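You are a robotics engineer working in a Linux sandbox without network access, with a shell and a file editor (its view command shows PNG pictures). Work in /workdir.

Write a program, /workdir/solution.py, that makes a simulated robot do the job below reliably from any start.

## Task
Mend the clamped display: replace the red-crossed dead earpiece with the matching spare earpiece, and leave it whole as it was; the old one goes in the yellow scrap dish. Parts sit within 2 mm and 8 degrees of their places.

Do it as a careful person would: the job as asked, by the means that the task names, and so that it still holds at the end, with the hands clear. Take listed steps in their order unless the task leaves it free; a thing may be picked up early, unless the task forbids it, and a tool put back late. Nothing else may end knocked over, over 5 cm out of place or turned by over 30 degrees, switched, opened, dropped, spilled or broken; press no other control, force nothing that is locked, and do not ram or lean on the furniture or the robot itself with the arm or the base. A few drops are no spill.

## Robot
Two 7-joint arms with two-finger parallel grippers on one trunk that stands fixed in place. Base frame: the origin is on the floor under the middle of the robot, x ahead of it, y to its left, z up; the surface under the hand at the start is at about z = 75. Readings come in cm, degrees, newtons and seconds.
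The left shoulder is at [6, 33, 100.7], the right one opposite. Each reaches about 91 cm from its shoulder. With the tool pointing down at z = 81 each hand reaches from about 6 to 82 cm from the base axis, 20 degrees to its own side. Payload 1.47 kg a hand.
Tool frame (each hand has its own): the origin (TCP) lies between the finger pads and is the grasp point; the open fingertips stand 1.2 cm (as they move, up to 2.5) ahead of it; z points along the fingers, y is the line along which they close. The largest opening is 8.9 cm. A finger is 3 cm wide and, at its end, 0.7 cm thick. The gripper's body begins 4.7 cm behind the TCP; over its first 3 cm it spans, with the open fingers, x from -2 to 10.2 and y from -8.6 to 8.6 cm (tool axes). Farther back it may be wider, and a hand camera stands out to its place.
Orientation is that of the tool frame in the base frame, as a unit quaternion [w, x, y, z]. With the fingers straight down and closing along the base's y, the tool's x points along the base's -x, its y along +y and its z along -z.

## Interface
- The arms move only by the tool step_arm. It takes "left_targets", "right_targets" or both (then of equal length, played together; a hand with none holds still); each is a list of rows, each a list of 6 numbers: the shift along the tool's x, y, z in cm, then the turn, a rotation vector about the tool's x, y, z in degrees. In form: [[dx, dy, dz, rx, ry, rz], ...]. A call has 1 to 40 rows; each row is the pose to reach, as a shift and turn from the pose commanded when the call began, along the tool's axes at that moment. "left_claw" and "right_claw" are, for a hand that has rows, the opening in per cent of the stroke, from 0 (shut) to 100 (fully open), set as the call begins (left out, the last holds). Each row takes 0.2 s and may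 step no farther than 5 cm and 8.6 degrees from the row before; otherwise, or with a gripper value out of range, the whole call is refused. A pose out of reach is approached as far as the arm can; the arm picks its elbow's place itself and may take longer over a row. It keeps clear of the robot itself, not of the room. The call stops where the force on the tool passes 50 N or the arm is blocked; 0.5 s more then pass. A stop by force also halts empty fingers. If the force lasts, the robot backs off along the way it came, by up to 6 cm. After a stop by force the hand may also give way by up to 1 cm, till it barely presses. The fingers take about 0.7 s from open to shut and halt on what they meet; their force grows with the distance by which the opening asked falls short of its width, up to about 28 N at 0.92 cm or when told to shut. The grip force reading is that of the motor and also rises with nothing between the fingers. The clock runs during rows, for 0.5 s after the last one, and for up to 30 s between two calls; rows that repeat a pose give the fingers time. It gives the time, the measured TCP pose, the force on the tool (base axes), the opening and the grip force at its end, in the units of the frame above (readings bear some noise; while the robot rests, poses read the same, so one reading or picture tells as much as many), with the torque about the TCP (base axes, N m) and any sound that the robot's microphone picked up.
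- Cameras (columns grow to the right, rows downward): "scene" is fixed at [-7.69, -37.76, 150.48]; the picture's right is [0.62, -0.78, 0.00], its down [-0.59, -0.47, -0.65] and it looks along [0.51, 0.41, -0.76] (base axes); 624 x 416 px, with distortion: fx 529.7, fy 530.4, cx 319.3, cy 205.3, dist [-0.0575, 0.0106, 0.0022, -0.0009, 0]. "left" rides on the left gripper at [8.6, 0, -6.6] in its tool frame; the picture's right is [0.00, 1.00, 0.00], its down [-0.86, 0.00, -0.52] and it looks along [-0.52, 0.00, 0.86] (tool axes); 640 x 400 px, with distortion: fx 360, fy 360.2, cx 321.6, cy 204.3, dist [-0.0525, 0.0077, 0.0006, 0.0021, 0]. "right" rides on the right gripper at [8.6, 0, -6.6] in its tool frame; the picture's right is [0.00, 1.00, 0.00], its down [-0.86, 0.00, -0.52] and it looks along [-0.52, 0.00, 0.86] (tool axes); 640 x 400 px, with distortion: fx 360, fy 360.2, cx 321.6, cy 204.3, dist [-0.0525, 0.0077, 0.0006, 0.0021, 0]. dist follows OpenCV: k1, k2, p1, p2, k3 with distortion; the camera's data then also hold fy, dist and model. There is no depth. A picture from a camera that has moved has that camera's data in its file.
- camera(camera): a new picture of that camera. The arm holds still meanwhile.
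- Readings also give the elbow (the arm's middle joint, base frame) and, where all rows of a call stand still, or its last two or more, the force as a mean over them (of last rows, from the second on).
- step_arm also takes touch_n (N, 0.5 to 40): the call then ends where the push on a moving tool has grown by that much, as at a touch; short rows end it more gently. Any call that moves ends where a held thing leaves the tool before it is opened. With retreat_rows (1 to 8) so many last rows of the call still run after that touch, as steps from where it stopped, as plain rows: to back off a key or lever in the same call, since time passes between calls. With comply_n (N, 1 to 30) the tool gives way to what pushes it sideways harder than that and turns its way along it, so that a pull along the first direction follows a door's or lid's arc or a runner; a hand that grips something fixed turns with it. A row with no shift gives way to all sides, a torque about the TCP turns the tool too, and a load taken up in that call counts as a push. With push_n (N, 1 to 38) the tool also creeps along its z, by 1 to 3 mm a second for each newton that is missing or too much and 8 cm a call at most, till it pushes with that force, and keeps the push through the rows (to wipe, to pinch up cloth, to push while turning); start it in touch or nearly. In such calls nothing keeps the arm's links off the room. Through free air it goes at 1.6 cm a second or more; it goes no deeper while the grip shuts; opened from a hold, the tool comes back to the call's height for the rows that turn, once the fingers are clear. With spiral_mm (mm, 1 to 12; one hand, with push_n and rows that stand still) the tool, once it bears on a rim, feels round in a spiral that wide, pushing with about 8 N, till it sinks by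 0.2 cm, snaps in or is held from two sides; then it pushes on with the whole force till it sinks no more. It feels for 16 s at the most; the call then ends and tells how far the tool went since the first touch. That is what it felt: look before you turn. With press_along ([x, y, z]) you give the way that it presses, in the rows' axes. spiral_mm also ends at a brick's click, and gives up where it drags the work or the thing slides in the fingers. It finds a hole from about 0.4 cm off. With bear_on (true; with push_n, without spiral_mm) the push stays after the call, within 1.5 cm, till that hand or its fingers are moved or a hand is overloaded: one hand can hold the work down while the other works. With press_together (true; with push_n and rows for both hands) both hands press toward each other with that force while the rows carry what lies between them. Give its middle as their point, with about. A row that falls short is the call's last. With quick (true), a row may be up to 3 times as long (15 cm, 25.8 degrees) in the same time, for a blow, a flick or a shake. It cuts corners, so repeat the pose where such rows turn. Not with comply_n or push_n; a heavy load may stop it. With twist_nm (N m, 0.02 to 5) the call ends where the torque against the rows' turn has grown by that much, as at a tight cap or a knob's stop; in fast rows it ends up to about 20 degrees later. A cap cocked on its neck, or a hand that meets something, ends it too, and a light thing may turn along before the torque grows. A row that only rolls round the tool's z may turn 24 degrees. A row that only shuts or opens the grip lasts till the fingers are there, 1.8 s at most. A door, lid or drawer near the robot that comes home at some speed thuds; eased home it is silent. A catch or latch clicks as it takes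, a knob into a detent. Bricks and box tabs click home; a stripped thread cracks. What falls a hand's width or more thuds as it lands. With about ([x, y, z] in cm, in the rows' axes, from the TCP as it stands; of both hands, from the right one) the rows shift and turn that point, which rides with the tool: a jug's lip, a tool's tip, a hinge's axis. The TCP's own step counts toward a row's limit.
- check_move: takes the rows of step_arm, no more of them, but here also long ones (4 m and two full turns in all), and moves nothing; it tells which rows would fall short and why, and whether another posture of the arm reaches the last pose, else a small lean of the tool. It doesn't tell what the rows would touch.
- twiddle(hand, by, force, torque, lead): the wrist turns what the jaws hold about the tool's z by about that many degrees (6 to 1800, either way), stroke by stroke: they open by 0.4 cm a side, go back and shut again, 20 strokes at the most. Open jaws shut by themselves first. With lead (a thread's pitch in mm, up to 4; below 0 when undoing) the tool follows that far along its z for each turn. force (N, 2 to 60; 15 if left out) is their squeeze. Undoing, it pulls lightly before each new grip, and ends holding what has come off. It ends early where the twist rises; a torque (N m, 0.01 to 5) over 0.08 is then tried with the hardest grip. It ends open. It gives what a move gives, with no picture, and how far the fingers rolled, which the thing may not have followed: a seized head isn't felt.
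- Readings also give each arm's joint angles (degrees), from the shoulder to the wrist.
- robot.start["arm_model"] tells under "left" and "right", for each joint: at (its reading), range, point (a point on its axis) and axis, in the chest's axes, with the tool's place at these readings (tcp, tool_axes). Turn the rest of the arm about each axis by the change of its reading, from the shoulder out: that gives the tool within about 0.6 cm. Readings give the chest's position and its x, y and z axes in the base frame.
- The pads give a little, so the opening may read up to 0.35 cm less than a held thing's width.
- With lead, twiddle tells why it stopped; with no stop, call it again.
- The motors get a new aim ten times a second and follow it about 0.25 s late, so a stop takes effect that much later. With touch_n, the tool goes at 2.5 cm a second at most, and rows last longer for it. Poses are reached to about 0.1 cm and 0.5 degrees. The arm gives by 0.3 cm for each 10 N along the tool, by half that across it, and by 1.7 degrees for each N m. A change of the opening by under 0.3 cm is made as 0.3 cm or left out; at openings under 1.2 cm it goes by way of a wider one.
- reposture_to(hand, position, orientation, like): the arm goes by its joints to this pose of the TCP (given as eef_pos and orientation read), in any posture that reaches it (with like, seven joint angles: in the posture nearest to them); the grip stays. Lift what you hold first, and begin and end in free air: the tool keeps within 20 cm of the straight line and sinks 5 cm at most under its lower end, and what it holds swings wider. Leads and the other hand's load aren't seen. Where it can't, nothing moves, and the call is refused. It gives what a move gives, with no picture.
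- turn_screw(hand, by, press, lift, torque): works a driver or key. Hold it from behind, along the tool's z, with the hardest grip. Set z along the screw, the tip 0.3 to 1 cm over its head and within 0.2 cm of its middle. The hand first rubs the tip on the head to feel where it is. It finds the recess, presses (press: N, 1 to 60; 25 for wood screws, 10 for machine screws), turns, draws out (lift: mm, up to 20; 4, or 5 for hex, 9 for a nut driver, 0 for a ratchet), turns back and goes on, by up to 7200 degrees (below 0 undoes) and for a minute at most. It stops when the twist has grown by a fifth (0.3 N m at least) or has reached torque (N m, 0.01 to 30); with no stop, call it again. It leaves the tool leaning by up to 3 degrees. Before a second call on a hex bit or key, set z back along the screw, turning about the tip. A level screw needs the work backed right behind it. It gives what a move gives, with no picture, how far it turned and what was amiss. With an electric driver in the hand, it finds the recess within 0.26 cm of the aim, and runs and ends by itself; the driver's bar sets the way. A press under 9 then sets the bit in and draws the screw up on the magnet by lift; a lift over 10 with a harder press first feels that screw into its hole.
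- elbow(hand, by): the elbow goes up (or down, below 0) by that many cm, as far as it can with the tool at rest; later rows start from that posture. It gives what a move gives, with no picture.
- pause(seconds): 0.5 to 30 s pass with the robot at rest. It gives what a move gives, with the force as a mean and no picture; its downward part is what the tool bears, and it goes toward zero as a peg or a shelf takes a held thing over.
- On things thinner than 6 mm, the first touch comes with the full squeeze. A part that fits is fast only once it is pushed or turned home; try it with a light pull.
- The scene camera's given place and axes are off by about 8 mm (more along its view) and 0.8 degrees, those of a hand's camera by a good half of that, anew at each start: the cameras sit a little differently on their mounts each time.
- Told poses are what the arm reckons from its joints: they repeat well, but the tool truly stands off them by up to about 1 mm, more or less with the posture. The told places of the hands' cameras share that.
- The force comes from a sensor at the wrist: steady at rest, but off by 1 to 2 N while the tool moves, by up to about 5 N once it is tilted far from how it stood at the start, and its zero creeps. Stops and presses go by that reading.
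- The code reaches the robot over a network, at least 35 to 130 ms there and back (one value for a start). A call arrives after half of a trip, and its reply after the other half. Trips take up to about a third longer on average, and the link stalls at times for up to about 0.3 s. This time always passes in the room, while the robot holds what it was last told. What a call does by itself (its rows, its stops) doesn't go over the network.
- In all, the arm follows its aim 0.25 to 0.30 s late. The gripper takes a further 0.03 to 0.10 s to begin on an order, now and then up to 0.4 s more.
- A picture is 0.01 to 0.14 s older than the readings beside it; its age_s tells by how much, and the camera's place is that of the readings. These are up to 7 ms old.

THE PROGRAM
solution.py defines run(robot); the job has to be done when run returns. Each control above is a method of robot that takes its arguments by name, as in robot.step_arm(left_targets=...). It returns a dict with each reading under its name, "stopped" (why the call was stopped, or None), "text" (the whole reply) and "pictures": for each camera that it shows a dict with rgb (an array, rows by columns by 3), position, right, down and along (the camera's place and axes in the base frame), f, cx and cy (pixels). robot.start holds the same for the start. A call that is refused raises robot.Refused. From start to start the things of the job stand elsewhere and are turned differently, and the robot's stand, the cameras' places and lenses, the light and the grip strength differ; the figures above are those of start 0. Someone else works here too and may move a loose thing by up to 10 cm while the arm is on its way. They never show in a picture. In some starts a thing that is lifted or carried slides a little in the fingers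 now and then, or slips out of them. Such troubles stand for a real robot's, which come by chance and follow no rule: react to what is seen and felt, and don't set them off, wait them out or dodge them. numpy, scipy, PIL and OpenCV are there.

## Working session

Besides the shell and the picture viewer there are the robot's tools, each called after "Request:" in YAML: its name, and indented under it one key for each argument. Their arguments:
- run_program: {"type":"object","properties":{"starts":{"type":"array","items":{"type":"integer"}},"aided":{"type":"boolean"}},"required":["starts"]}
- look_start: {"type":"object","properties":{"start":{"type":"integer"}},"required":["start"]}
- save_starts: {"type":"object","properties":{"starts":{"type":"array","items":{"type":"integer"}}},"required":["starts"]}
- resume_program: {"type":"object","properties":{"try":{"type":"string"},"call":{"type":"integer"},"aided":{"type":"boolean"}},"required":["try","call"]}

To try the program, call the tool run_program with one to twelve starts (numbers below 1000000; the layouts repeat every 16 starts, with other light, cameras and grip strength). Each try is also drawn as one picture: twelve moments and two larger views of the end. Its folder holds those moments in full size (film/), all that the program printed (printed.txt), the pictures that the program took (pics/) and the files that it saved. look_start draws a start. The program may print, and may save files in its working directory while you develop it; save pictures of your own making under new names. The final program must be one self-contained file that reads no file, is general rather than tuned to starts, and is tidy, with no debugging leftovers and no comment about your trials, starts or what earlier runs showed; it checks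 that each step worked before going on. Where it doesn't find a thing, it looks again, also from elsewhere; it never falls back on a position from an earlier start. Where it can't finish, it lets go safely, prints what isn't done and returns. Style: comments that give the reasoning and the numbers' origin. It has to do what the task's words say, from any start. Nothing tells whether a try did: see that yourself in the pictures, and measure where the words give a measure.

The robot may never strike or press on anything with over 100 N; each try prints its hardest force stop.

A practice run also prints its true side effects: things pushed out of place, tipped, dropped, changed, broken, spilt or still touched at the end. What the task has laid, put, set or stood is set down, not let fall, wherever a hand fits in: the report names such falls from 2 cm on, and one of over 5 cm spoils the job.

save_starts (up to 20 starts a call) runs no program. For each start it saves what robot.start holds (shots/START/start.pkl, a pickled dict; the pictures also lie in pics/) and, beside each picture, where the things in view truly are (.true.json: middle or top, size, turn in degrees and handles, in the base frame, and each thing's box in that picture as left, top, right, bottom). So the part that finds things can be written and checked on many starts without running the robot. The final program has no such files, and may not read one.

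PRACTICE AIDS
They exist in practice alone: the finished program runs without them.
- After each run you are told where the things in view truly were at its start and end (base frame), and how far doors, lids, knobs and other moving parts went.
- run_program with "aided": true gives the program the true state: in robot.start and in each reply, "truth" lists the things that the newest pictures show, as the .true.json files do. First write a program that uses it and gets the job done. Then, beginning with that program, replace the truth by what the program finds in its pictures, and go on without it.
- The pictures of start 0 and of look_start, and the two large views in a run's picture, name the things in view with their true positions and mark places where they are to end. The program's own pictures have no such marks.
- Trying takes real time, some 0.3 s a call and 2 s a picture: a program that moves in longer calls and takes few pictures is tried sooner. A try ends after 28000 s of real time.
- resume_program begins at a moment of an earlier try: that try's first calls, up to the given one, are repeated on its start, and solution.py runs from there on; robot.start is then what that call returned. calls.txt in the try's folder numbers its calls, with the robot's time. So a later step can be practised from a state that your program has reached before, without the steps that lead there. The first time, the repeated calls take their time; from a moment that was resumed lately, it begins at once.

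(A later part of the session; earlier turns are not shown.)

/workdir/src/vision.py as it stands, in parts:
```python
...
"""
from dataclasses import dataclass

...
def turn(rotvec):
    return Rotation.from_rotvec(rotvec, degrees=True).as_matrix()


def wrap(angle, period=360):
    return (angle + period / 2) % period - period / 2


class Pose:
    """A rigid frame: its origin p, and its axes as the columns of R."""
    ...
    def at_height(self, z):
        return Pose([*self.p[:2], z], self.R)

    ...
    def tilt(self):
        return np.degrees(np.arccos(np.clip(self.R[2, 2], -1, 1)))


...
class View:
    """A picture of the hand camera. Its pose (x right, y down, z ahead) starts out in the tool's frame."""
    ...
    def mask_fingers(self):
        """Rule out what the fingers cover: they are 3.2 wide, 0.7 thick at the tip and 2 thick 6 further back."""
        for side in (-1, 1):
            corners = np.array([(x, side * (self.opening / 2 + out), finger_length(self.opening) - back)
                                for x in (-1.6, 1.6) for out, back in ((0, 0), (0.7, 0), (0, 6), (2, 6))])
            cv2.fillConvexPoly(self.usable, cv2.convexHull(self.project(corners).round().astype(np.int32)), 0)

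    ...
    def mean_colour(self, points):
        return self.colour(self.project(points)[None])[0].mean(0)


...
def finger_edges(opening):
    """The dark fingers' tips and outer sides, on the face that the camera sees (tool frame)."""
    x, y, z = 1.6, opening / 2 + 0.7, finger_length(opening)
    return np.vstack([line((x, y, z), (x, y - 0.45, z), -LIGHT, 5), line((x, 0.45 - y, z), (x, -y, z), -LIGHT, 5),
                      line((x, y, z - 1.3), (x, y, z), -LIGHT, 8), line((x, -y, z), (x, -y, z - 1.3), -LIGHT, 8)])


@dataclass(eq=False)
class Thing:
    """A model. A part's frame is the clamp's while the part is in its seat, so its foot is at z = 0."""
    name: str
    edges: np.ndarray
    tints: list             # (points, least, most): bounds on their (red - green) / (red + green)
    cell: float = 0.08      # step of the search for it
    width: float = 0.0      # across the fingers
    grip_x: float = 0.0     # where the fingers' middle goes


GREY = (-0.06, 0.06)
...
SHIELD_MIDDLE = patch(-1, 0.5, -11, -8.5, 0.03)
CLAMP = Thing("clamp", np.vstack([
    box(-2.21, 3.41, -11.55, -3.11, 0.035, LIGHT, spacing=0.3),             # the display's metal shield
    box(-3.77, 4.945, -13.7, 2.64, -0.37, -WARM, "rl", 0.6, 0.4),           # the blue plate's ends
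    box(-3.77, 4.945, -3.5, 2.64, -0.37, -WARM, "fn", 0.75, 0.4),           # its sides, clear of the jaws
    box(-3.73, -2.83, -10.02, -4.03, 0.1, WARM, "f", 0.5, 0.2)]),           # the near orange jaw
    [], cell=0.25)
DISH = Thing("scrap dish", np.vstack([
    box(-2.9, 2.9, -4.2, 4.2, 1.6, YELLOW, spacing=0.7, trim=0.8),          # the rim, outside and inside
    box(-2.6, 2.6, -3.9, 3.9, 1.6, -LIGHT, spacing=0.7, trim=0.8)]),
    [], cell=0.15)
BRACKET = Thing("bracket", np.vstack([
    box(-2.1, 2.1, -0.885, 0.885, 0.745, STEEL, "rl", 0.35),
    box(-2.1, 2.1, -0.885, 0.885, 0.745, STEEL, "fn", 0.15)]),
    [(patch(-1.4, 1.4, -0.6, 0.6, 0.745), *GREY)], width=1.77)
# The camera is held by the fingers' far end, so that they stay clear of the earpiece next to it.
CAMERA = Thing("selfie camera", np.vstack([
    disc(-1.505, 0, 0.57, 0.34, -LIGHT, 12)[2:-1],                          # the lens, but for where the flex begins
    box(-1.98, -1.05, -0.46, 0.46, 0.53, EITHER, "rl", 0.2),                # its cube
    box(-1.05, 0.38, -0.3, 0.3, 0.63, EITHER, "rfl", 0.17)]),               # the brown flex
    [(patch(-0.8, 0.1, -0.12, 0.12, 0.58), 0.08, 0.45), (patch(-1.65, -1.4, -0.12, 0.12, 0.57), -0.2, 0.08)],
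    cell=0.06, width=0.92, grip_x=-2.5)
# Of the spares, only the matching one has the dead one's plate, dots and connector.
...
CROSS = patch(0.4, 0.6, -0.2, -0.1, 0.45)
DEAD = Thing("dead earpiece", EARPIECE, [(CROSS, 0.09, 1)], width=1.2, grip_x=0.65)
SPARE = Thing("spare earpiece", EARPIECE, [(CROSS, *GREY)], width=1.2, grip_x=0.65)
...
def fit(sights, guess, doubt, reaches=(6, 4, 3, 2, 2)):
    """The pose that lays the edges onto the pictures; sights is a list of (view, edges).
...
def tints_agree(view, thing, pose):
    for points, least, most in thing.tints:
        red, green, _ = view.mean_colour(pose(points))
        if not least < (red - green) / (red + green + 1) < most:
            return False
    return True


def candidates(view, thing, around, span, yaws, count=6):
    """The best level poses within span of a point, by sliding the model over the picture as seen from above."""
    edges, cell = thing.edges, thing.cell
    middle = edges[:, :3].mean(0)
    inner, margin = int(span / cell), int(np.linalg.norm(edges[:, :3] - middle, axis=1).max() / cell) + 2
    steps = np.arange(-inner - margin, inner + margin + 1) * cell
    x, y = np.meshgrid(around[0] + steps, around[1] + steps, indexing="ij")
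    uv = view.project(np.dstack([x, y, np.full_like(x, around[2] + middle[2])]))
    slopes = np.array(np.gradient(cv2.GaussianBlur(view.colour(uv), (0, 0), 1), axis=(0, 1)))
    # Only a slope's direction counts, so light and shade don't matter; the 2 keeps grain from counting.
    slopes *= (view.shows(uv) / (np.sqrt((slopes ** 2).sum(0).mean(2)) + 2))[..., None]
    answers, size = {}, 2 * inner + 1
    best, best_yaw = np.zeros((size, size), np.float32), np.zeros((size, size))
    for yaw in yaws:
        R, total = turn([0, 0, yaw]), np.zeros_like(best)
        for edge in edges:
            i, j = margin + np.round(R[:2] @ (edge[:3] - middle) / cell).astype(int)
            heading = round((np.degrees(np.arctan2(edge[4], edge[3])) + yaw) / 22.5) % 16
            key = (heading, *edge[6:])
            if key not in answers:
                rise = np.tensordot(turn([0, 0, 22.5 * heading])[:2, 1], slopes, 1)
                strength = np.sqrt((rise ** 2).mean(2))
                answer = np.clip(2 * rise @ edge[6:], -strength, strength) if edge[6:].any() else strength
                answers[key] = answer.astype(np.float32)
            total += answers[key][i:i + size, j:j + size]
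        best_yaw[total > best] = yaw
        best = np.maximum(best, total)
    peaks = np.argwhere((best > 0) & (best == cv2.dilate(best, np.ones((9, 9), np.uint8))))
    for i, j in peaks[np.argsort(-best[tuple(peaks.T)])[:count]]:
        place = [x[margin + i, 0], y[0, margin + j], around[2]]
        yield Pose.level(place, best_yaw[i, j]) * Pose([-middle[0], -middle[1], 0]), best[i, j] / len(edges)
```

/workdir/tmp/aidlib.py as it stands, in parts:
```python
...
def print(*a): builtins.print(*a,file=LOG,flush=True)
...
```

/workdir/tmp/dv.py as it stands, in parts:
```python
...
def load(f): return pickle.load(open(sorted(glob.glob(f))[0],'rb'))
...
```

View /workdir/tmp/a.png

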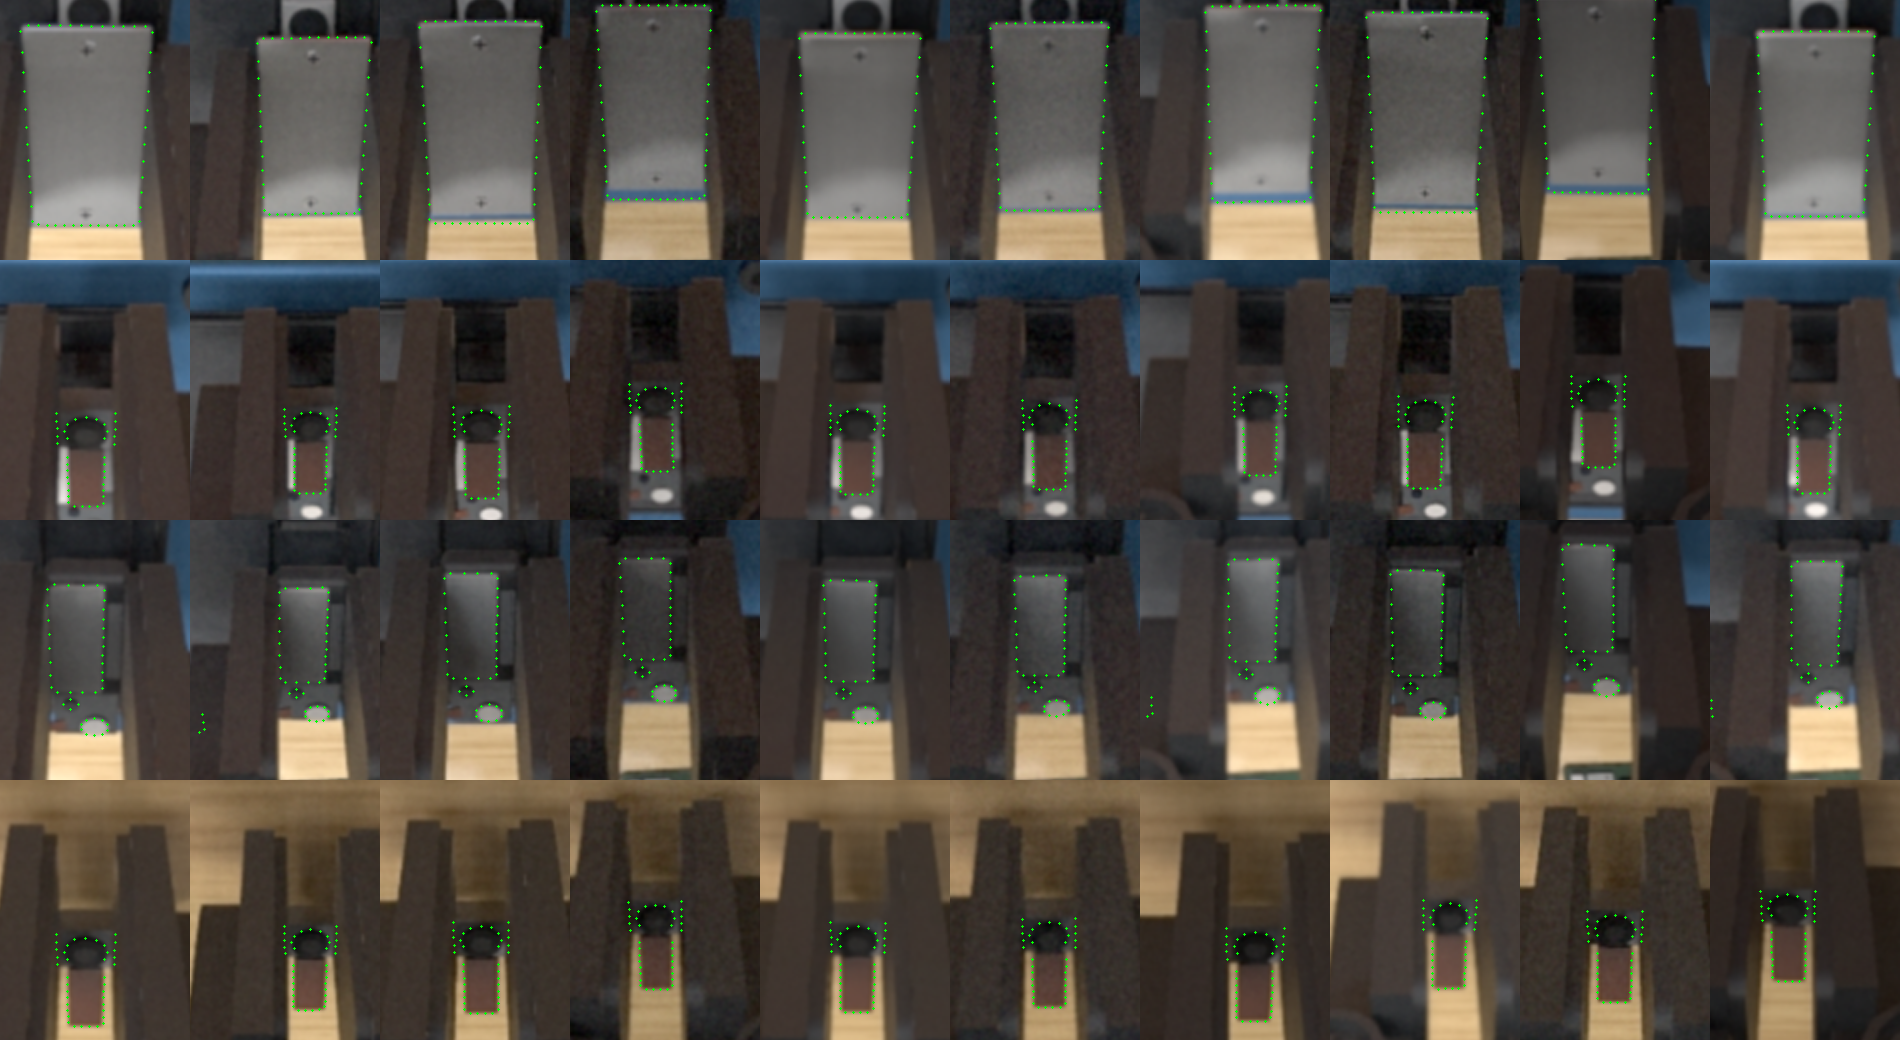

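```bash
cd /workdir; grep -h -i "heard" runs/013_start9/log.txt | cut -c1-260 | head -8; grep -h -i "left the tool" runs/013_start*/log.txt | cut -c1-300; python3 - <<'E'
import pickle
s=pickle.load(open('/workdir/shots/0/start.pkl','rb'))
print([k for k in s]);
for j in s['arm_model']['right']['joints'] if isinstance(s['arm_model']['right'],dict) and 'joints' in s['arm_model']['right'] else [s['arm_model']['right']]: print(j)
E
grep -h "pic" runs/013_start3/log.txt | cut -c1-140 | sed -n '8p;14p;25p;28p'; grep -h "pic" runs/013_start11/log.txt | cut -c1-140 | sed -n '8p;14p;25p;28p'
```

```text
24.9 [48.2  -3.   80.36] -> [0.01 0.04 0.04] F [0.1, 0.3, -0.1] w 1.76 16.6 ["right joints allow a turn about the tool's z of: [360.0, -70.0]", 'heard: pop'] ['earpiece bra [48.2, -2.9, 78.1] y-90 t0']
43.5 [45.7  -3.   79.36] -> [ 0.   -0.08  0.  ] F [-0.7, -2.7, 1.0] w 0.88 20.2 ["right joints allow a turn about the tool's z of: [360.0, -70.0]", 'heard: pop'] []
140.8 [45.7  -3.   79.84] -> [ 0.03  0.06 -0.13] F [-7.4, -7.2, 20.5] w 0.0 21.8 ["right joints allow a turn about the tool's z of: [360.0, -70.0]", 'heard: snap'] []
141.8 [45.7 -3.  81.5] -> [-0.01  0.02 -0.19] F [-0.2, 0.0, -0.1] w 0.0 21.3 ["right joints allow a turn about the tool's z of: [320.0, -70.0]", 'heard: pop'] []
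142.9 [49.7 -3.  81.5] -> [ 0.03 -0.02 -0.16] F [-0.2, 0.3, 0.1] w 5.33 0.0 ["right joints allow a turn about the tool's z of: [360.0, -70.0]", 'heard: snap'] ['selfie camer [47.4, -3.0, 77.1] y-91 t0']
171.2 [48.2  -3.   79.98] -> [ 0.01  0.05 -0.17] F [-6.5, -6.8, 19.8] w 0.0 22.1 ["right joints allow a turn about the tool's z of: [360.0, -70.0]", 'heard: snap'] []
78.9 [ 37.69 -28.42  80.6 ] -> [ 3.79 12.48  0.04] F [0.0, 0.6, 0.1] w 0.44 0.0 ["right joints allow a turn about the tool's z of: [340.0, -10.0]", 'stopped in row 5 (right hand): the held thing left the tool; the commanded pose is now the measured one'] ['red-crossed  [43.5, -12.4, 76.9] y-81 t0']
50.0 [40.7  -8.   80.62] -> [ 0.04 -0.02 -0.48] F [0.2, 0.2, 0.1] w 0.4 0.1 ["right joints allow a turn about the tool's z of: [320.0, -40.0]", 'stopped in row 4 (right hand): the held thing left the tool; the commanded pose is now the measured one'] []
119.8 [40.7 -3.  80.6] -> [ 0.04  5.44 -0.04] F [0.0, -0.2, -0.1] w 0.32 0.0 ["right joints allow a turn about the tool's z of: [350.0, -80.0]", 'stopped in row 4 (right hand): the held thing left the tool; the commanded pose is now the measured one'] ['selfie camer [39.6, 6.2, 75.3] y-90 t180']
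144.4 [38.    6.33 78.54] -> [-0.04  0.01 -0.73] F [-0.2, -0.2, -0.1] w 0.0 4.5 ["right joints allow a turn about the tool's z of: [340.0, -90.0]", 'stopped in row 2 (right hand): the held thing left the tool; the commanded pose is now the measured one'] []
['stopped', 'text', 'time_s', 'left_eef_pos', 'left_orientation', 'left_force', 'left_ft_torque', 'left_grip_width', 'left_grip_force', 'left_joint angles', 'left_elbow', 'right_eef_pos', 'right_orientation', 'right_force', 'right_ft_torque', 'right_grip_width', 'right_grip_force', 'right_joint angles', 'right_elbow', 'chest position', 'chest axes', 'pictures', 'arm_model']
{'at': [73.08, -43.72, -41.76, 127.12, -27.57, 88.7, -138.99], 'range': [[-175.0, 175.0], [-116.0, 118.0], [-175.0, 175.0], [-3.0, 181.0], [-175.0, 175.0], [-95.0, 178.0], [-175.0, 175.0]], 'point': [[6.0, -33.0, 0.0], [6.0, -33.0, 0.0], [0.1, -52.37, 21.18], [4.27, -50.68, 23.88], [32.59, -30.8, 29.9], [32.59, -30.8, 29.9], [38.33, -25.85, 20.18]], 'axis': [[0.0, 0.0, 1.0], [-0.9567, 0.2911, 0.0], [-0.2012, -0.6612, 0.7227], [-0.5736, 0.6776, 0.4603], [0.7546, 0.6557, -0.0251], [-0.656, 0.7548, -0.0028], [0.0, -0.0036, -1.0]], 'slides': [False, False, False, False, False, False, False], 'tcp': [38.33, -25.91, 5.2], 'tool_axes': [[-1.0, 0.0002, 0.0], [0.0002, 1.0, -0.0036], [0.0, -0.0036, -1.0]]}
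   pic 7 bracket_hover [] [26.7, 16.4, 12.3, 126.2, -5.8, 38.0, -137.0]
   pic 13 camera_hover [] [28.1, 13.3, 12.7, 130.5, -5.0, 36.6, -135.6]
   pic 24 dead_put [] [-8.0, 3.5, 20.4, 146.3, -2.6, 30.5, -174.2]
   pic 27 spare_grip [] [-16.0, 29.5, 67.0, 134.8, -43.2, 41.5, -95.0]
   pic 7 bracket_hover [] [26.7, 44.5, 1.4, 79.7, -1.2, 55.7, -151.6]
   pic 13 camera_hover [] [25.3, 40.1, 4.4, 87.6, -3.6, 52.4, -149.1]
   pic 24 dead_put [] [3.1, 19.4, 11.5, 123.8, -6.2, 37.1, -175.2]
   pic 27 spare_grip [] [21.4, 30.5, 14.0, 108.3, -10.4, 42.5, -136.8]
```

```bash
cd /workdir; python3 - <<'E'
s=open('src/vision.py').read()
s=s.replace('''    cell: float = 0.08      # step of the search for it
    width: float = 0.0      # across the fingers
    grip_x: float = 0.0     # where the fingers' middle goes
''','''    levels: tuple = (0.0, BESIDE)   # heights that its foot may stand at
    period: float = 360             # it looks the same when turned by this much
    cell: float = 0.08              # step of the search for it
    width: float = 0.0              # across the fingers
    height: float = 0.0
    grip_x: float = 0.0             # where the fingers' middle goes
    clearance: float = 0.0          # height that it is carried at
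''')
s=s.replace('''@dataclass(eq=False)''','''TABLE, DISH_FLOOR, MAT = -1.73, -1.33, -1.43
BESIDE = -1.2       # midway between the table and the mat's ribs (-0.73), on which the spares lie


@dataclass(eq=False)''')
s=s.replace("    [], cell=0.25)","    [], levels=(75 - TABLE,), period=180, cell=0.25)")
s=s.replace("    [], cell=0.15)","    [], levels=(TABLE,), period=180, cell=0.15)")
s=s.replace("*GREY)], width=1.77)","*GREY)],\n    period=180, width=1.77, height=0.745, clearance=1.4)")
s=s.replace("cell=0.06, width=0.92, grip_x=-2.5)","cell=0.06, width=0.92, height=0.6, grip_x=-2.5, clearance=0.6)")
s=s.replace("width=1.2, grip_x=0.65)","width=1.2, height=0.45, grip_x=0.65, clearance=0.95)")
s=s.replace("def candidates(view, thing, around, span, yaws, count=6):","def candidates(view, thing, around, span, count=5):")
s=s.replace("    for yaw in yaws:\n","    for yaw in np.arange(-thing.period / 2, thing.period / 2, 6):\n")
s=s.replace(", best[i, j] / len(edges)\n","\n")
s+='''

def detect(view, thing, around, span):
    """The thing's pose if the picture shows it within span of a point (x, y), else None."""
    best, best_share = None, 0.85       # true finds have over 0.9 of their edges, lookalikes under 0.8
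    for level in thing.levels:
        for guess in candidates(view, thing, [*around[:2], level], span):
            pose = fit([(view, thing.edges)], guess, [0.5, 0.5, 0.4, 2, 2, 10])
            share = support(view, thing.edges, pose)
            if share > best_share and tints_agree(view, thing, pose):
                best, best_share = pose, share
    return best
'''
open('src/vision.py','w').write(s)
E
cat > src/motion.py <<'E'


# ---------------------------------------------------------------- the hand

STROKE = 8.9
WIDE = 5.3      # opening for looking: the fingers are out of the way, yet still short enough to clear everything
DOWN = np.diag([-1.0, 1.0, -1.0])
# A frame between the fingertips that is level when they point down. Nearly shut, they touch 2.49 past the TCP.
TIPS = Pose((0, 0, 2.49), DOWN)


class Stuck(Exception):
    """A step can't be done."""


def tool_pose(readings, side):
    w, x, y, z = readings[side + "_orientation"]
    return Pose(readings[side + "_eef_pos"], Rotation.from_quat([x, y, z, w]).as_matrix())


def rows_between(start, goal, step):
    """Rows for step_arm along a straight line, at most step cm and 8 degrees apart."""
    change = start.inverse * goal
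    whole = np.r_[change.p, Rotation.from_matrix(change.R).as_rotvec(degrees=True)]
    count = int(np.clip(np.ceil(max(np.linalg.norm(whole[:3]) / step, np.linalg.norm(whole[3:]) / 8)), 1, 36))
    return [(whole * (i + 1) / count).tolist() for i in range(count)]


class Hand:
    """The right hand and its camera, in the base frame."""

    def __init__(self, robot):
        self.robot, self.readings = robot, robot.start
        self.latched = False    # whether the last sound was a part snapping in, rather than popping out
        self.gain = 1.0         # white balance
        picture = robot.start["pictures"]["right"]
        axes = Rotation.from_matrix(np.c_[picture["right"], picture["down"], picture["along"]]).as_matrix()
        self.mount = self.tool.inverse * Pose(picture["position"], axes)

    @property
    def tool(self):
        return tool_pose(self.readings, "right")

    @property
    def opening(self):
        return self.readings["right_grip_width"]

    def step(self, rows, opening=None, **limits):
        """Play rows; tells whether the call was stopped on the way."""
        if opening is not None:
            limits["right_claw"] = float(100 * opening / STROKE)
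        self.readings = self.robot.step_arm(right_targets=rows, **limits)
        for sound in re.findall("snap|pop", "".join(re.findall("heard:.*", self.readings["text"]))):
            self.latched = sound == "snap"
        return bool(self.readings["stopped"])

    def set_opening(self, opening):
        self.step([[0] * 6] * 2, opening)

    def photograph(self):
        """A view whose pose is in the tool's frame."""
        return View(self.robot.camera(camera="right")["pictures"]["right"], self.mount, self.opening, self.gain)

    def view(self):
        view = self.photograph()
        view.mask_fingers()
        view.pose = self.tool * view.pose
        return view

    def calibrate(self):
        """Find where the camera sits from how it sees the fingers at two openings; tells whether that worked.

        Its given place is off by some 0.5 cm, five times the play in the pockets.
        """
        sights = []
        for opening in (WIDE, 2.0):
            self.set_opening(opening)
            sights.append((self.photograph(), finger_edges(self.opening)))

        def share(pose):
            return min(support(view, edges, pose) for view, edges in sights)

        doubt, shifts = [0.6, 0.6, 0.6, 0.4, 0.4, 0.4], np.arange(-1.2, 1.3, 0.4)
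        tries = (fit(sights, Pose(self.mount.R @ [a, b, 0]), doubt, (12, 8, 4, 2)) for a in shifts for b in shifts)
        fingers = fit(sights, max(tries, key=share), doubt, (3, 2, 2))
        if share(fingers) < 0.8:
            return False
        self.mount = fingers.inverse * self.mount
        return True


# ---------------------------------------------------------------- the job

ATTEMPTS = 6
SEAT = Pose()
# Heights of the fingertips. Nothing around the clamp stands higher than 0.8.
SCAN, LOOK, HOVER = 14.0, 2.3, 1.2
FARTHEST = 7.0      # beyond this x the hand would come near the machines behind the clamp
# The bracket waits on the free table to the left. The camera tumbles if it falls far, so it waits on the
# display's shield; it lies at the far side there, which leaves the near side as a lane for the dead earpiece.
BRACKET_REST = Pose((0.5, 6.5, TABLE))
CAMERA_REST = Pose((4.3, -6.0, 0.03))
LANE = Pose((-2.0, -8.5, 0))
IN_DISH = Pose((-1.2, 1.0, DISH_FLOOR - TABLE))     # centres the earpiece with its flex


def distance(a, b):
    return np.linalg.norm((a.p - b.p)[:2])


def on_clamp(point):
    return -3.9 < point[0] < 5.1 and -13.8 < point[1] < 2.8


class Repair:
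    def __init__(self, robot):
        self.robot, self.hand = robot, Hand(robot)
        self.clamp = Pose()     # in the base frame
        self.held = None        # the part in the fingers
        self.in_hand = None     # its pose in the fingertips' frame
        # Where to look first: where each thing was last seen or put. The mat is in front of the clamp,
        # and the dish to the right of it.
        self.places = {BRACKET: SEAT, CAMERA: SEAT, DEAD: SEAT, SPARE: Pose((-9, 0, BESIDE)), DISH: Pose((-4, -22, TABLE))}

    # -------- moving

    @property
    def tips(self):
        return self.clamp.inverse * self.hand.tool * TIPS

    def go(self, tips, step=3.0, opening=None, **limits):
        """Move the fingertips in a straight line, pointing down; tells whether something stopped them."""
        goal = Pose.level(self.clamp(tips.p), self.clamp.yaw + tips.yaw) * TIPS.inverse
        rows = rows_between(self.hand.tool, goal, step)
        return self.hand.step(rows + rows[-1:], opening, **limits)

    def travel(self, tips, opening=None):
        """Go somewhere with an empty hand, above everything."""
        if self.tips.p[2] < LOOK - 0.3:
            self.go(self.tips.at_height(LOOK))
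        self.swivel(tips.yaw)
        self.go(tips.at_height(max(tips.p[2], LOOK)), opening=opening)
        if tips.p[2] < LOOK:
            self.go(tips, step=1.0, touch_n=6)

    def swivel(self, yaw):
        """The wrist's range ends some 60 degrees to the left, so lead turns that would pass it the other way."""
        now, then = (wrap(angle + 125) - 125 for angle in (self.tips.yaw, yaw))
        if abs(then - now) > 170:
            self.go(Pose.level(self.tips.p, (now + then) / 2))

    def line_up(self, tips):
        """The arm lands up to 0.1 off, differently each time: aim again until it is within 0.04."""
        for _ in range(5):
            if distance(self.tips, tips) < 0.04:
                break
            self.go(tips)

    def lower(self, tips, slack):
        """Feel down to a pose and up to slack below it, slowly enough to stop at a light touch."""
        for _ in range(3):      # the force reading wavers in motion, so feel again after a touch that came early
            touched = self.go(tips.at_height(tips.p[2] - slack), step=0.06, touch_n=1.5)
            if not touched or self.tips.p[2] < tips.p[2] + 0.3:
                break

    # -------- looking

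    def look(self):
        """A view whose pose is in the clamp's frame. Where it shows most of the clamp, that frame is renewed."""
        view = self.hand.view()
        seen = fit([(view, CLAMP.edges)], self.clamp, [0.3, 0.3, 0.3, 0.6, 0.6, 0.6], (9, 6, 4, 3, 2))
        if support(view, CLAMP.edges, seen) > 0.8:
            self.clamp = seen
        view.pose = self.clamp.inverse * view.pose
        return view

    def note(self, thing, pose):
        """Remember a find; of two turns that look alike, take the one nearer to the last."""
        change = pose.yaw - self.places[thing].yaw
        self.places[thing] = pose * Pose.level((0, 0, 0), wrap(change, thing.period) - change)
        return self.places[thing]

    def scan(self, thing):
        """Search from above, first over the thing's last place and then around it."""
        x, y, _ = self.places[thing].p
        for dx, dy in ((1, 0), (-7, 0), (9, 0), (-3, 14), (-3, -14), (-15, 0), (7, 14), (7, -14)):
            self.travel(Pose((min(x + dx, FARTHEST), y + dy, SCAN)), WIDE)
            pose = detect(self.look(), thing, self.tips.p, 15)
            if pose:
                return self.note(thing, pose)
        raise Stuck(f"the {thing.name} is nowhere to be seen")

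    def find(self, part):
        """Get a close view with the part in its middle; gives the view and the part's pose."""
        for _ in range(ATTEMPTS):
            last = self.places[part]
            x, y, _ = last([part.grip_x, 0, 0])
            self.travel(Pose((min(x + 4, FARTHEST), y, LOOK)), WIDE)    # the camera looks down 4 behind the fingers
            view = self.look()
            pose = detect(view, part, last(part.edges[:, :3].mean(0)), 6)
            if not pose:
                self.scan(part)
            elif distance(self.note(part, pose), last) < 2:
                return view, self.places[part]
        raise Stuck(f"the {part.name} doesn't show clearly")

    def measure(self, part):
        """Look at the part, then again with the open fingers over it; gives its pose, with height and tilt.

        If the two views disagree, the part was moved in between, and it starts over.
        """
        for _ in range(ATTEMPTS):
            far, pose = self.find(part)
            grip = pose * Pose((part.grip_x, 0, 0))
            self.travel(grip.at_height(grip.p[2] + HOVER), part.width + 0.8)
            near = self.look()
            both = fit([(far, part.edges), (near, part.edges)], pose, [0.5, 0.5, 0.5, 5, 5, 5], (9, 6, 4, 3, 2, 2))
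            shares = [support(view, part.edges, both, 0.4) for view in (far, near)]
            if min(shares) > 0.7 and np.linalg.norm(both.p - pose.p) < 0.7:
                return self.note(part, both)
        raise Stuck(f"the {part.name} can't be measured")

    # -------- handling

    def holding(self):
        """Whether the part is still between the fingers; without it they shut 0.55 further."""
        if self.held and abs(self.hand.opening - self.held.width) > 0.25:
            self.hand.set_opening(self.held.width + 0.8)
            self.held = None
        return self.held is not None

    def pick(self, part, pose):
        """Take the part from under the open fingers; tells whether they hold it.

        The pads end 0.2 above the fingertips and the parts are thin, so the tips have to rest on what the part
        lies on. A spare's rib is narrower than the spare; there they stop level with its foot.
        """
        grip = pose * Pose((part.grip_x, 0, 0))
        on_rib = not on_clamp(grip.p) and grip.p[2] > MAT + 0.35
        self.go(grip.at_height(grip.p[2] + 0.7), step=1.0)
        self.line_up(grip.at_height(grip.p[2] + 0.7))
        self.lower(grip, 0.0 if on_rib else 0.5)
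        self.hand.set_opening(part.width - 0.55)
        self.held, offset = part, (self.tips.inverse * pose).p
        self.in_hand = Pose((offset[0], 0, min(offset[2], 0)))      # closing centres it and squares it up
        if self.holding():
            self.go(self.tips.at_height(part.clearance), step=0.25)
        return self.holding()

    def carry(self, *places):
        """Take the held part over these poses, low and slowly; tells whether it is still held."""
        for place in places:
            tips = (place * Pose(self.in_hand.p).inverse).at_height(self.held.clearance)
            self.swivel(tips.yaw)
            if self.go(tips, step=1.0) and self.holding():
                raise Stuck(f"something is in the way of the {self.held.name}")
            if not self.holding():
                self.places[self.carried] = self.tips * self.in_hand
                return False
        return True

    def check_grip(self):
        """See where the part is in the fingers now: it may have slid along them."""
        view, edges, tips = self.look(), self.held.edges, self.tips
        expected = tips * self.in_hand
        poses = [fit([(view, edges)], expected * Pose((slide, 0, 0)), [0.4, 0.05, 0.08, 0.5, 3, 0.7])
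                 for slide in (0, -0.3, 0.3, -0.6, 0.6)]
        shares = np.array([support(view, edges, pose, 0.2) for pose in poses])
        if shares.max() > 0.7:
            self.in_hand = tips.inverse * poses[np.argmax(shares > shares.max() - 0.05)]

    def put(self, place, exact=False):
        """Set the held part down at a pose under the hand, and let go."""
        part, tips = self.held, place * Pose(self.in_hand.p).inverse
        self.go(tips.at_height(tips.p[2] + 0.5), step=0.3, touch_n=4)
        for _ in range(4 if exact else 1):
            if exact:
                self.line_up(tips.at_height(tips.p[2] + 0.45))
            self.lower(tips, 0.5)
            if distance(self.tips, tips) < 0.06:
                break
        self.places[part] = place
        self.release()

    def release(self):
        self.hand.set_opening(self.held.width + 0.8)
        self.held = None

    def press(self, part):
        """Push a part home with the shut fingers; tells whether it was heard to snap in."""
        top = Pose((part.grip_x, 0, part.height))
        self.go(top.at_height(part.height + 0.9), opening=0)
        self.line_up(top.at_height(part.height + 0.9))
        self.lower(top, 0.4)
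        self.hand.step([[0] * 6] * 8, push_n=20)
        self.go(top.at_height(LOOK + 0.7))      # the push leaves the aim 0.7 under the tool
        return self.hand.latched

    # -------- the steps

    def find_clamp(self):
        left = tool_pose(self.robot.start, "left")
        self.robot.step_arm(left_targets=rows_between(left, Pose((35, 33, 108), left.R), 4))     # out of the way
        # With the elbow out to the side the wrist is at the end of its range over the bench, so choose the posture.
        self.hand.readings = self.robot.reposture_to(hand="right", position=[44, -15, 103], orientation=[0, 0, 1, 0],
                                                     like=[24, 1, -2, 115, 0, 64, -158])
        for x, y in ((44, -15), (54, -15), (36, -15), (48, 5), (48, -35)):
            self.go(Pose((x, y, 100.5)))
            clamp = detect(self.hand.view(), CLAMP, (x + 6, y), 28)
            if clamp:
                break
        else:
            raise Stuck("the clamp is nowhere to be seen")
        self.clamp = Pose.level([*clamp.p[:2], CLAMP.levels[0]], clamp.yaw)
        for spot in ((-3, 11, 3), (-3, 17, 4), (-12, 20, 4)):      # bare table, for the fingers to stand out against
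            self.travel(Pose(spot))
            if self.hand.calibrate():
                break
        else:
            raise Stuck("the fingers don't show clearly enough to aim them")
        self.travel(Pose((5, -3, 5)), WIDE)
        view = self.hand.view()
        self.clamp = detect(view, CLAMP, self.clamp(CLAMP.edges[:, :3].mean(0)), 3)
        if not self.clamp:
            raise Stuck("the clamp doesn't show clearly")
        grey = view.mean_colour(self.clamp(SHIELD_MIDDLE))
        self.hand.gain = grey.mean() / grey

    def find_supplies(self):
        """Make sure of the spare and the dish before anything is taken apart."""
        self.scan(SPARE)
        self.scan(DISH)

    def set_aside(self, part, rest):
        for _ in range(ATTEMPTS):
            pose = self.measure(part)
            self.carried = part
            if self.pick(part, pose) and self.carry(rest):
                self.put(rest)
                if distance(self.find(part)[1], SEAT) > 4.5:
                    return
        raise Stuck(f"the {part.name} doesn't come away")

    def scrap(self):
        """Lay the dead earpiece in the dish."""
        for _ in range(ATTEMPTS):
            pose = self.measure(DEAD)
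            self.carried = DEAD
            if not self.pick(DEAD, pose) or (distance(pose, SEAT) < 1 and not self.carry(LANE)):
                continue
            for _ in range(3):      # follow the dish if it has been moved meanwhile
                dish = self.places[DISH]
                place = dish * Pose.level((0, 0, 0), wrap(dish.yaw, 90) - dish.yaw) * IN_DISH
                if not self.carry(place):
                    break
                seen = detect(self.look(), DISH, dish.p, 12)
                if not seen or distance(self.note(DISH, seen), dish) < 0.3:
                    break
            if self.held:
                self.put(place)
            pose, dish = self.find(DEAD)[1], self.scan(DISH)
            if (abs((dish.inverse * pose)(DEAD.edges[:, :3])[:, :2]) < [2.9, 4.2]).all():
                return
        raise Stuck("the dead earpiece doesn't get into the dish")

    def install(self, part, snaps):
        """Put a part in its seat, and press it home if it is one that snaps in."""
        for _ in range(ATTEMPTS + 2):
            pose = self.measure(part)
            middle = pose(part.edges[:, :3].mean(0)) - part.edges[:, :3].mean(0)
            # Within the pocket's play. On the pocket's wall a part stands 0.15 higher or leans by 6 degrees;
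            # one that snaps in waits as high until it is pressed.
            placed = abs(middle[:2]).max() < 0.14 and abs(pose.yaw) < 4
            if placed and not snaps and middle[2] < 0.11 and pose.tilt < 3:
                return
            if placed and snaps and (self.hand.latched or self.press(part)):
                pose = self.measure(part)
                if self.hand.latched and distance(pose, SEAT) < 0.18:
                    self.hand.latched = False
                    return
            elif placed and snaps:
                pose = self.measure(part)
            self.carried = part
            if self.pick(part, pose) and self.carry(SEAT):
                self.check_grip()
                self.put(SEAT, exact=True)
        raise Stuck(f"the {part.name} doesn't go home")

    def withdraw(self):
        """Set down whatever is still held, and lift the hand clear."""
        if self.holding():
            self.go(self.tips.at_height(TABLE - 0.3), step=0.1, touch_n=2)
            self.release()
        self.go(self.tips.at_height(max(self.tips.p[2], SCAN)))


def run(robot):
    job = Repair(robot)
    steps = [("find the clamp", job.find_clamp),
             ("find the spare and the dish", job.find_supplies),
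             ("take off the bracket", lambda: job.set_aside(BRACKET, BRACKET_REST)),
             ("take out the selfie camera", lambda: job.set_aside(CAMERA, CAMERA_REST)),
             ("lay the dead earpiece in the dish", job.scrap),
             ("put in the spare earpiece", lambda: job.install(SPARE, snaps=False)),
             ("press the selfie camera back in", lambda: job.install(CAMERA, snaps=True)),
             ("press the bracket back on", lambda: job.install(BRACKET, snaps=True))]
    for number, (_, step) in enumerate(steps):
        try:
            step()
        except (Stuck, robot.Refused) as reason:
            print(f"Stopped: {reason}. Not done: " + "; ".join(name for name, _ in steps[number:]) + ".")
            break
    else:
        print("The earpiece is replaced.")
    job.withdraw()
E
sed -i 's/^from dataclasses import dataclass/import re\nfrom dataclasses import dataclass/' src/vision.py
cat > src/debug.py <<'E'


# ======== development log
import pickle as _pk, time as _time
np.set_printoptions(precision=2, suppress=True, linewidth=200)
_LOG = open('log.txt', 'w'); _N = [0]; _J = []; _C = [0]
def _log(*a): print(*a, file=_LOG, flush=True)
def _f(x):
    if isinstance(x, Pose):
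        rv = Rotation.from_matrix(turn([0, 0, -x.yaw]) @ x.R).as_rotvec(degrees=True)
        return f"<{x.p[0]:.2f},{x.p[1]:.2f},{x.p[2]:.2f} y{x.yaw:.1f} r{rv[0]:.1f} p{rv[1]:.1f}>"
    if isinstance(x, Thing): return x.name
    if isinstance(x, View): return 'view'
    if isinstance(x, tuple): return ' '.join(map(_f, x))
    return str(x)
def _trace(owner, name, enter=False):
    old = getattr(owner, name)
    def new(*a, **k):
        if enter: _log('>>', name, _f(a[1:]))
        r = old(*a, **k)
        _log('  <', name, _f(a[1:]), '=', _f(r), *(['in_hand', _f(a[0].in_hand)] if name in ('pick', 'check_grip') else []))
        return r
    setattr(owner, name, new)
for _n in 'scan find measure pick carry check_grip put press'.split(): _trace(Repair, _n)
for _n in 'set_aside scrap install find_clamp'.split(): _trace(Repair, _n, True)
_trace(Hand, 'calibrate')
_step = Hand.step
def _s(self, rows, opening=None, **k):
    r = _step(self, rows, opening, **k); R = self.readings; _C[0] += 1
    txt = [l[:17] if 'changed by' in l else l[:160] for l in R['text'].split('\n') if not l.startswith(('left_', 'right_', 'time', 'chest', 'truth', 'right joints'))]
    _log(f"      {R['time_s']:.1f} n{len(rows)}", _f(_J[0].tips), 'F', R['right_force'], 'w', R['right_grip_width'], k or '', txt or '')
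    return r
Hand.step = _s
_init = Repair.__init__
def _i(self, robot): _init(self, robot); _J.append(self)
Repair.__init__ = _i
_photo = Hand.photograph
def _p(self):
    P = self.robot.camera(camera='right')['pictures']['right']; _N[0] += 1
    t = self.tool; m = self.mount; c = _J[0].clamp
    cv2.imwrite(f'v{_N[0]:03d}.png', P['rgb'][:, :, ::-1])
    _pk.dump(dict({k: v for k, v in P.items() if k != 'rgb'}, tool=(t.p, t.R), mount=(m.p, m.R), clamp=(c.p, c.R), w=self.opening, gain=self.gain), open(f'v{_N[0]:03d}.pkl', 'wb'))
    _log('    pic', _N[0])
    return View(P, self.mount, self.opening, self.gain)
Hand.photograph = _p
_support = support; _S = []
def support(*a):
    r = _support(*a); _S.append(r); return r
_look = Repair.look
def _l(self):
    v = _look(self); _log('    clamp', _f(self.clamp), round(_S[-1], 2)); return v
Repair.look = _l
_detect = detect
def detect(*a):
    _S.clear(); r = _detect(*a); _log('    detect', a[1].name, _f(r), np.sort(_S)[::-1][:4]); return r
_measure = Repair.measure
def _m(self, part):
    r = _measure(self, part); _log('    shares', np.array(_S[-2:])); return r
Repair.measure = _m
E
cat > tmp/build.sh <<'E'
cd /workdir
cat src/vision.py src/motion.py > tmp/clean.py
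if [ "$1" = clean ]; then cp tmp/clean.py solution.py; else cat tmp/clean.py src/debug.py > solution.py; fi
python3 -m py_compile solution.py && wc -l solution.py
E
bash tmp/build.sh; python3 -c "
import pickle;s=pickle.load(open('/workdir/shots/0/start.pkl','rb'));print({k:v for k,v in s['pictures']['right'].items() if k!='rgb'})"
```

```text
785 solution.py
{'position': array([ 29.6 , -25.94, 112.55]), 'right': array([ 3.0e-04,  1.0e+00, -5.9e-03]), 'down': array([0.8564, 0.0027, 0.5163]), 'along': array([ 0.5163, -0.0051, -0.8564]), 'f': 360.0, 'cx': 321.6, 'cy': 204.3, 'fy': 360.2, 'dist': array([-0.0525,  0.0077,  0.0006,  0.0021,  0.    ]), 'model': 'radial', 'age_s': 0.028}
```

Request:
run_program:
  starts: [16,17]

```text
start 16: the program ran to its end; ended at 171 s after 111 calls; force stops 0; side effects: none; picture: runs/016_start16/film.png
truly, at the start (base frame, cm): matching spare earpiece middle [33.3, -7.1, 76.2], turned -100.0 degrees; earpiece bracket middle [43.2, -8.0, 77.1], turned -90.0 degrees; red-crossed dead earpiece middle [44.4, -9.0, 76.9], turned -90.0 degrees; yellow scrap dish top [36.3, -26.7, 75.4], turned -69.0 degrees; yellow scrap dish middle [36.3, -26.7, 75.8], turned -69.0 degrees; curing button middle [57.0, -34.0, 81.3], slid to -0.0 (shut 0.0, open 0.2); glue pot lid middle [53.8, -20.3, 76.6], turned -90.0 degrees; narrow spare earpiece middle [32.4, -12.1, 76.2], turned -100.0 degrees; broad spare earpiece middle [34.1, -1.5, 76.2], turned -100.0 degrees; cleaner lid middle [63.3, -13.5, 86.7], turned to -0.0 degrees (shut 0.0, open 105.0); ultraviolet glue pot middle [53.8, -20.3, 75.9], turned -90.0 degrees; cleaner start button middle [57.6, -18.5, 78.3], slid to -0.0 (shut 0.0, open 0.2); test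 button middle [54.5, 12.5, 77.3], slid to -0.0 (shut 0.0, open 0.2); red spares mat middle [32.8, -8.9, 75.5], turned -100.0 degrees; glue brush middle [52.0, 3.8, 75.4], turned -90.0 degrees; logic board middle [53.5, -13.5, 75.1], turned -95.0 degrees
truly, at the end (base frame, cm): matching spare earpiece middle [33.3, -7.1, 76.2], turned -100.0 degrees; selfie camera middle [46.6, -14.0, 77.0], turned -90.0 degrees; earpiece bracket middle [43.7, -1.5, 75.4], turned -90.0 degrees; red-crossed dead earpiece middle [38.2, -20.9, 76.1], turned -90.0 degrees; yellow scrap dish top [36.3, -26.7, 75.4], turned -69.0 degrees; curing button middle [57.0, -34.0, 81.3], slid to -0.0 (shut 0.0, open 0.2); yellow scrap dish middle [36.3, -26.7, 75.8], turned -69.0 degrees; glue pot lid middle [53.8, -20.3, 76.6], turned -90.0 degrees; curing drawer middle [60.4, -30.5, 76.5], slid to 0.0 (shut 0.0, open 15.0); ultraviolet glue pot middle [53.8, -20.3, 75.9], turned -90.0 degrees; curing box middle [63.5, -30.5, 78.1], turned -90.0 degrees; cleaner start button middle [57.6, -18.5, 78.3], slid to -0.0 (shut 0.0, open 0.2); yellow microfibre cloth middle [59.8, -46.2, 75.1], its own corners [[51.6, -38.3, 75.1], [51.9, -54.0, 75.1], [67.6, -54.0, 75.1], [67.3, -38.2, 75.1]], 100% lying open; logic board middle [53.5, -13.5, 75.1], turned -95.0 degrees; cleaner lid middle [63.3, -13.5, 86.7], turned to -0.0 degrees (shut 0.0, open 105.0); narrow spare earpiece middle [32.4, -12.1, 76.2], turned -100.0 degrees
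truly, parts that move: curing button slides from 0 (shut) to 2 (open) mm: -0 at the start, -0 to -0 on the way, -0 at the end; cleaner lid turns from 0 (shut) to 105 (open) degrees: -0 at the start, -0 to -0 on the way, -0 at the end; cleaner start button slides from 0 (shut) to 2 (open) mm: -0 at the start, -0 to -0 on the way, -0 at the end; test button slides from 0 (shut) to 2 (open) mm: -0 at the start, -0 to -0 on the way, -0 at the end; heat dial turns from 0 (shut) to 180 (open) degrees: 0 at the start, 0 to 0 on the way, 0 at the end; curing drawer slides from 0 (shut) to 150 (open) mm: 0 at the start, 0 to 0 on the way, 0 at the end; heating plate switch turns from -9 (shut) to 9 (open) degrees: -9 at the start, -9 to -9 on the way, -9 at the end
Stopped: the dead earpiece doesn't show clearly. Not done: lay the dead earpiece in the dish; put in the spare earpiece; press the selfie camera back in; press the bracket back on.

start 17: the program ran to its end; ended at 249 s after 187 calls; force stops 0; side effects: none; picture: runs/016_start17/film.png
truly, at the start (base frame, cm): matching spare earpiece middle [31.9, -1.2, 76.2], turned -85.0 degrees; earpiece bracket middle [43.2, -3.0, 77.1], turned -90.0 degrees; red-crossed dead earpiece middle [44.4, -4.0, 76.9], turned -90.0 degrees; yellow scrap dish top [34.1, -29.4, 75.4], turned -79.0 degrees; broad spare earpiece middle [31.2, 4.4, 76.2], turned -85.0 degrees; red spares mat middle [31.9, -3.1, 75.5], turned -85.0 degrees; narrow spare earpiece middle [32.4, -6.3, 76.2], turned -85.0 degrees; glue brush middle [52.0, 8.8, 75.4], turned -90.0 degrees; curing button middle [57.0, -29.0, 81.3], slid to -0.0 (shut 0.0, open 0.2); cleaner lid middle [63.3, -8.5, 86.7], turned to -0.0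 degrees (shut 0.0, open 105.0); test button middle [54.5, 17.5, 77.3], slid to -0.0 (shut 0.0, open 0.2); logic board middle [53.5, -1.0, 75.1], turned -86.0 degrees; yellow scrap dish middle [34.1, -29.4, 75.8], turned -79.0 degrees; charging pad middle [59.5, 8.2, 75.5], turned -90.0 degrees; logic board middle [53.5, -8.5, 75.1], turned -95.0 degrees; glue pot lid middle [53.8, -15.3, 76.6], turned -90.0 degrees
truly, at the end (base frame, cm): matching spare earpiece middle [44.4, -4.0, 76.9], turned -90.0 degrees; earpiece bracket middle [43.2, -3.0, 77.1], turned -90.0 degrees; red-crossed dead earpiece middle [34.2, -29.5, 75.6], turned -79.0 degrees; yellow scrap dish top [34.1, -29.4, 75.4], turned -79.0 degrees; narrow spare earpiece middle [32.4, -6.3, 76.2], turned -85.0 degrees; logic board middle [53.5, -1.0, 75.1], turned -86.0 degrees; red spares mat middle [31.9, -3.1, 75.5], turned -85.0 degrees; logic board middle [53.5, -8.5, 75.1], turned -95.0 degrees; cleaner lid middle [63.3, -8.5, 86.7], turned to -0.0 degrees (shut 0.0, open 105.0); broad spare earpiece middle [31.2, 4.4, 76.2], turned -85.0 degrees; glue pot lid middle [53.8, -15.3, 76.6], turned -90.0 degrees; cleaner start button middle [57.6, -13.5, 78.3], slid to -0.0 (shut 0.0, open 0.2); glue brush middle [52.0, 8.8, 75.4], turned -90.0 degrees; ultraviolet glue pot middle [53.8, -15.3, 75.9], turned -90.0 degrees; ultrasonic cleaner middle [63.5, -8.5, 80.7], turned -90.0 degrees; charging pad middle [59.5, 8.2, 75.5], turned -90.0 degrees
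truly, parts that move: curing button slides from 0 (shut) to 2 (open) mm: -0 at the start, -0 to -0 on the way, -0 at the end; cleaner lid turns from 0 (shut) to 105 (open) degrees: -0 at the start, -0 to -0 on the way, -0 at the end; test button slides from 0 (shut) to 2 (open) mm: -0 at the start, -0 to -0 on the way, -0 at the end; heat dial turns from 0 (shut) to 180 (open) degrees: 0 at the start, 0 to 0 on the way, 0 at the end; cleaner start button slides from 0 (shut) to 2 (open) mm: -0 at the start, -0 to -0 on the way, -0 at the end; heating plate switch turns from -9 (shut) to 9 (open) degrees: -9 at the start, -9 to -9 on the way, -9 at the end; curing drawer slides from 0 (shut) to 150 (open) mm: 0 at the start, 0 to 0 on the way, 0 at the end
The earpiece is replaced.
```

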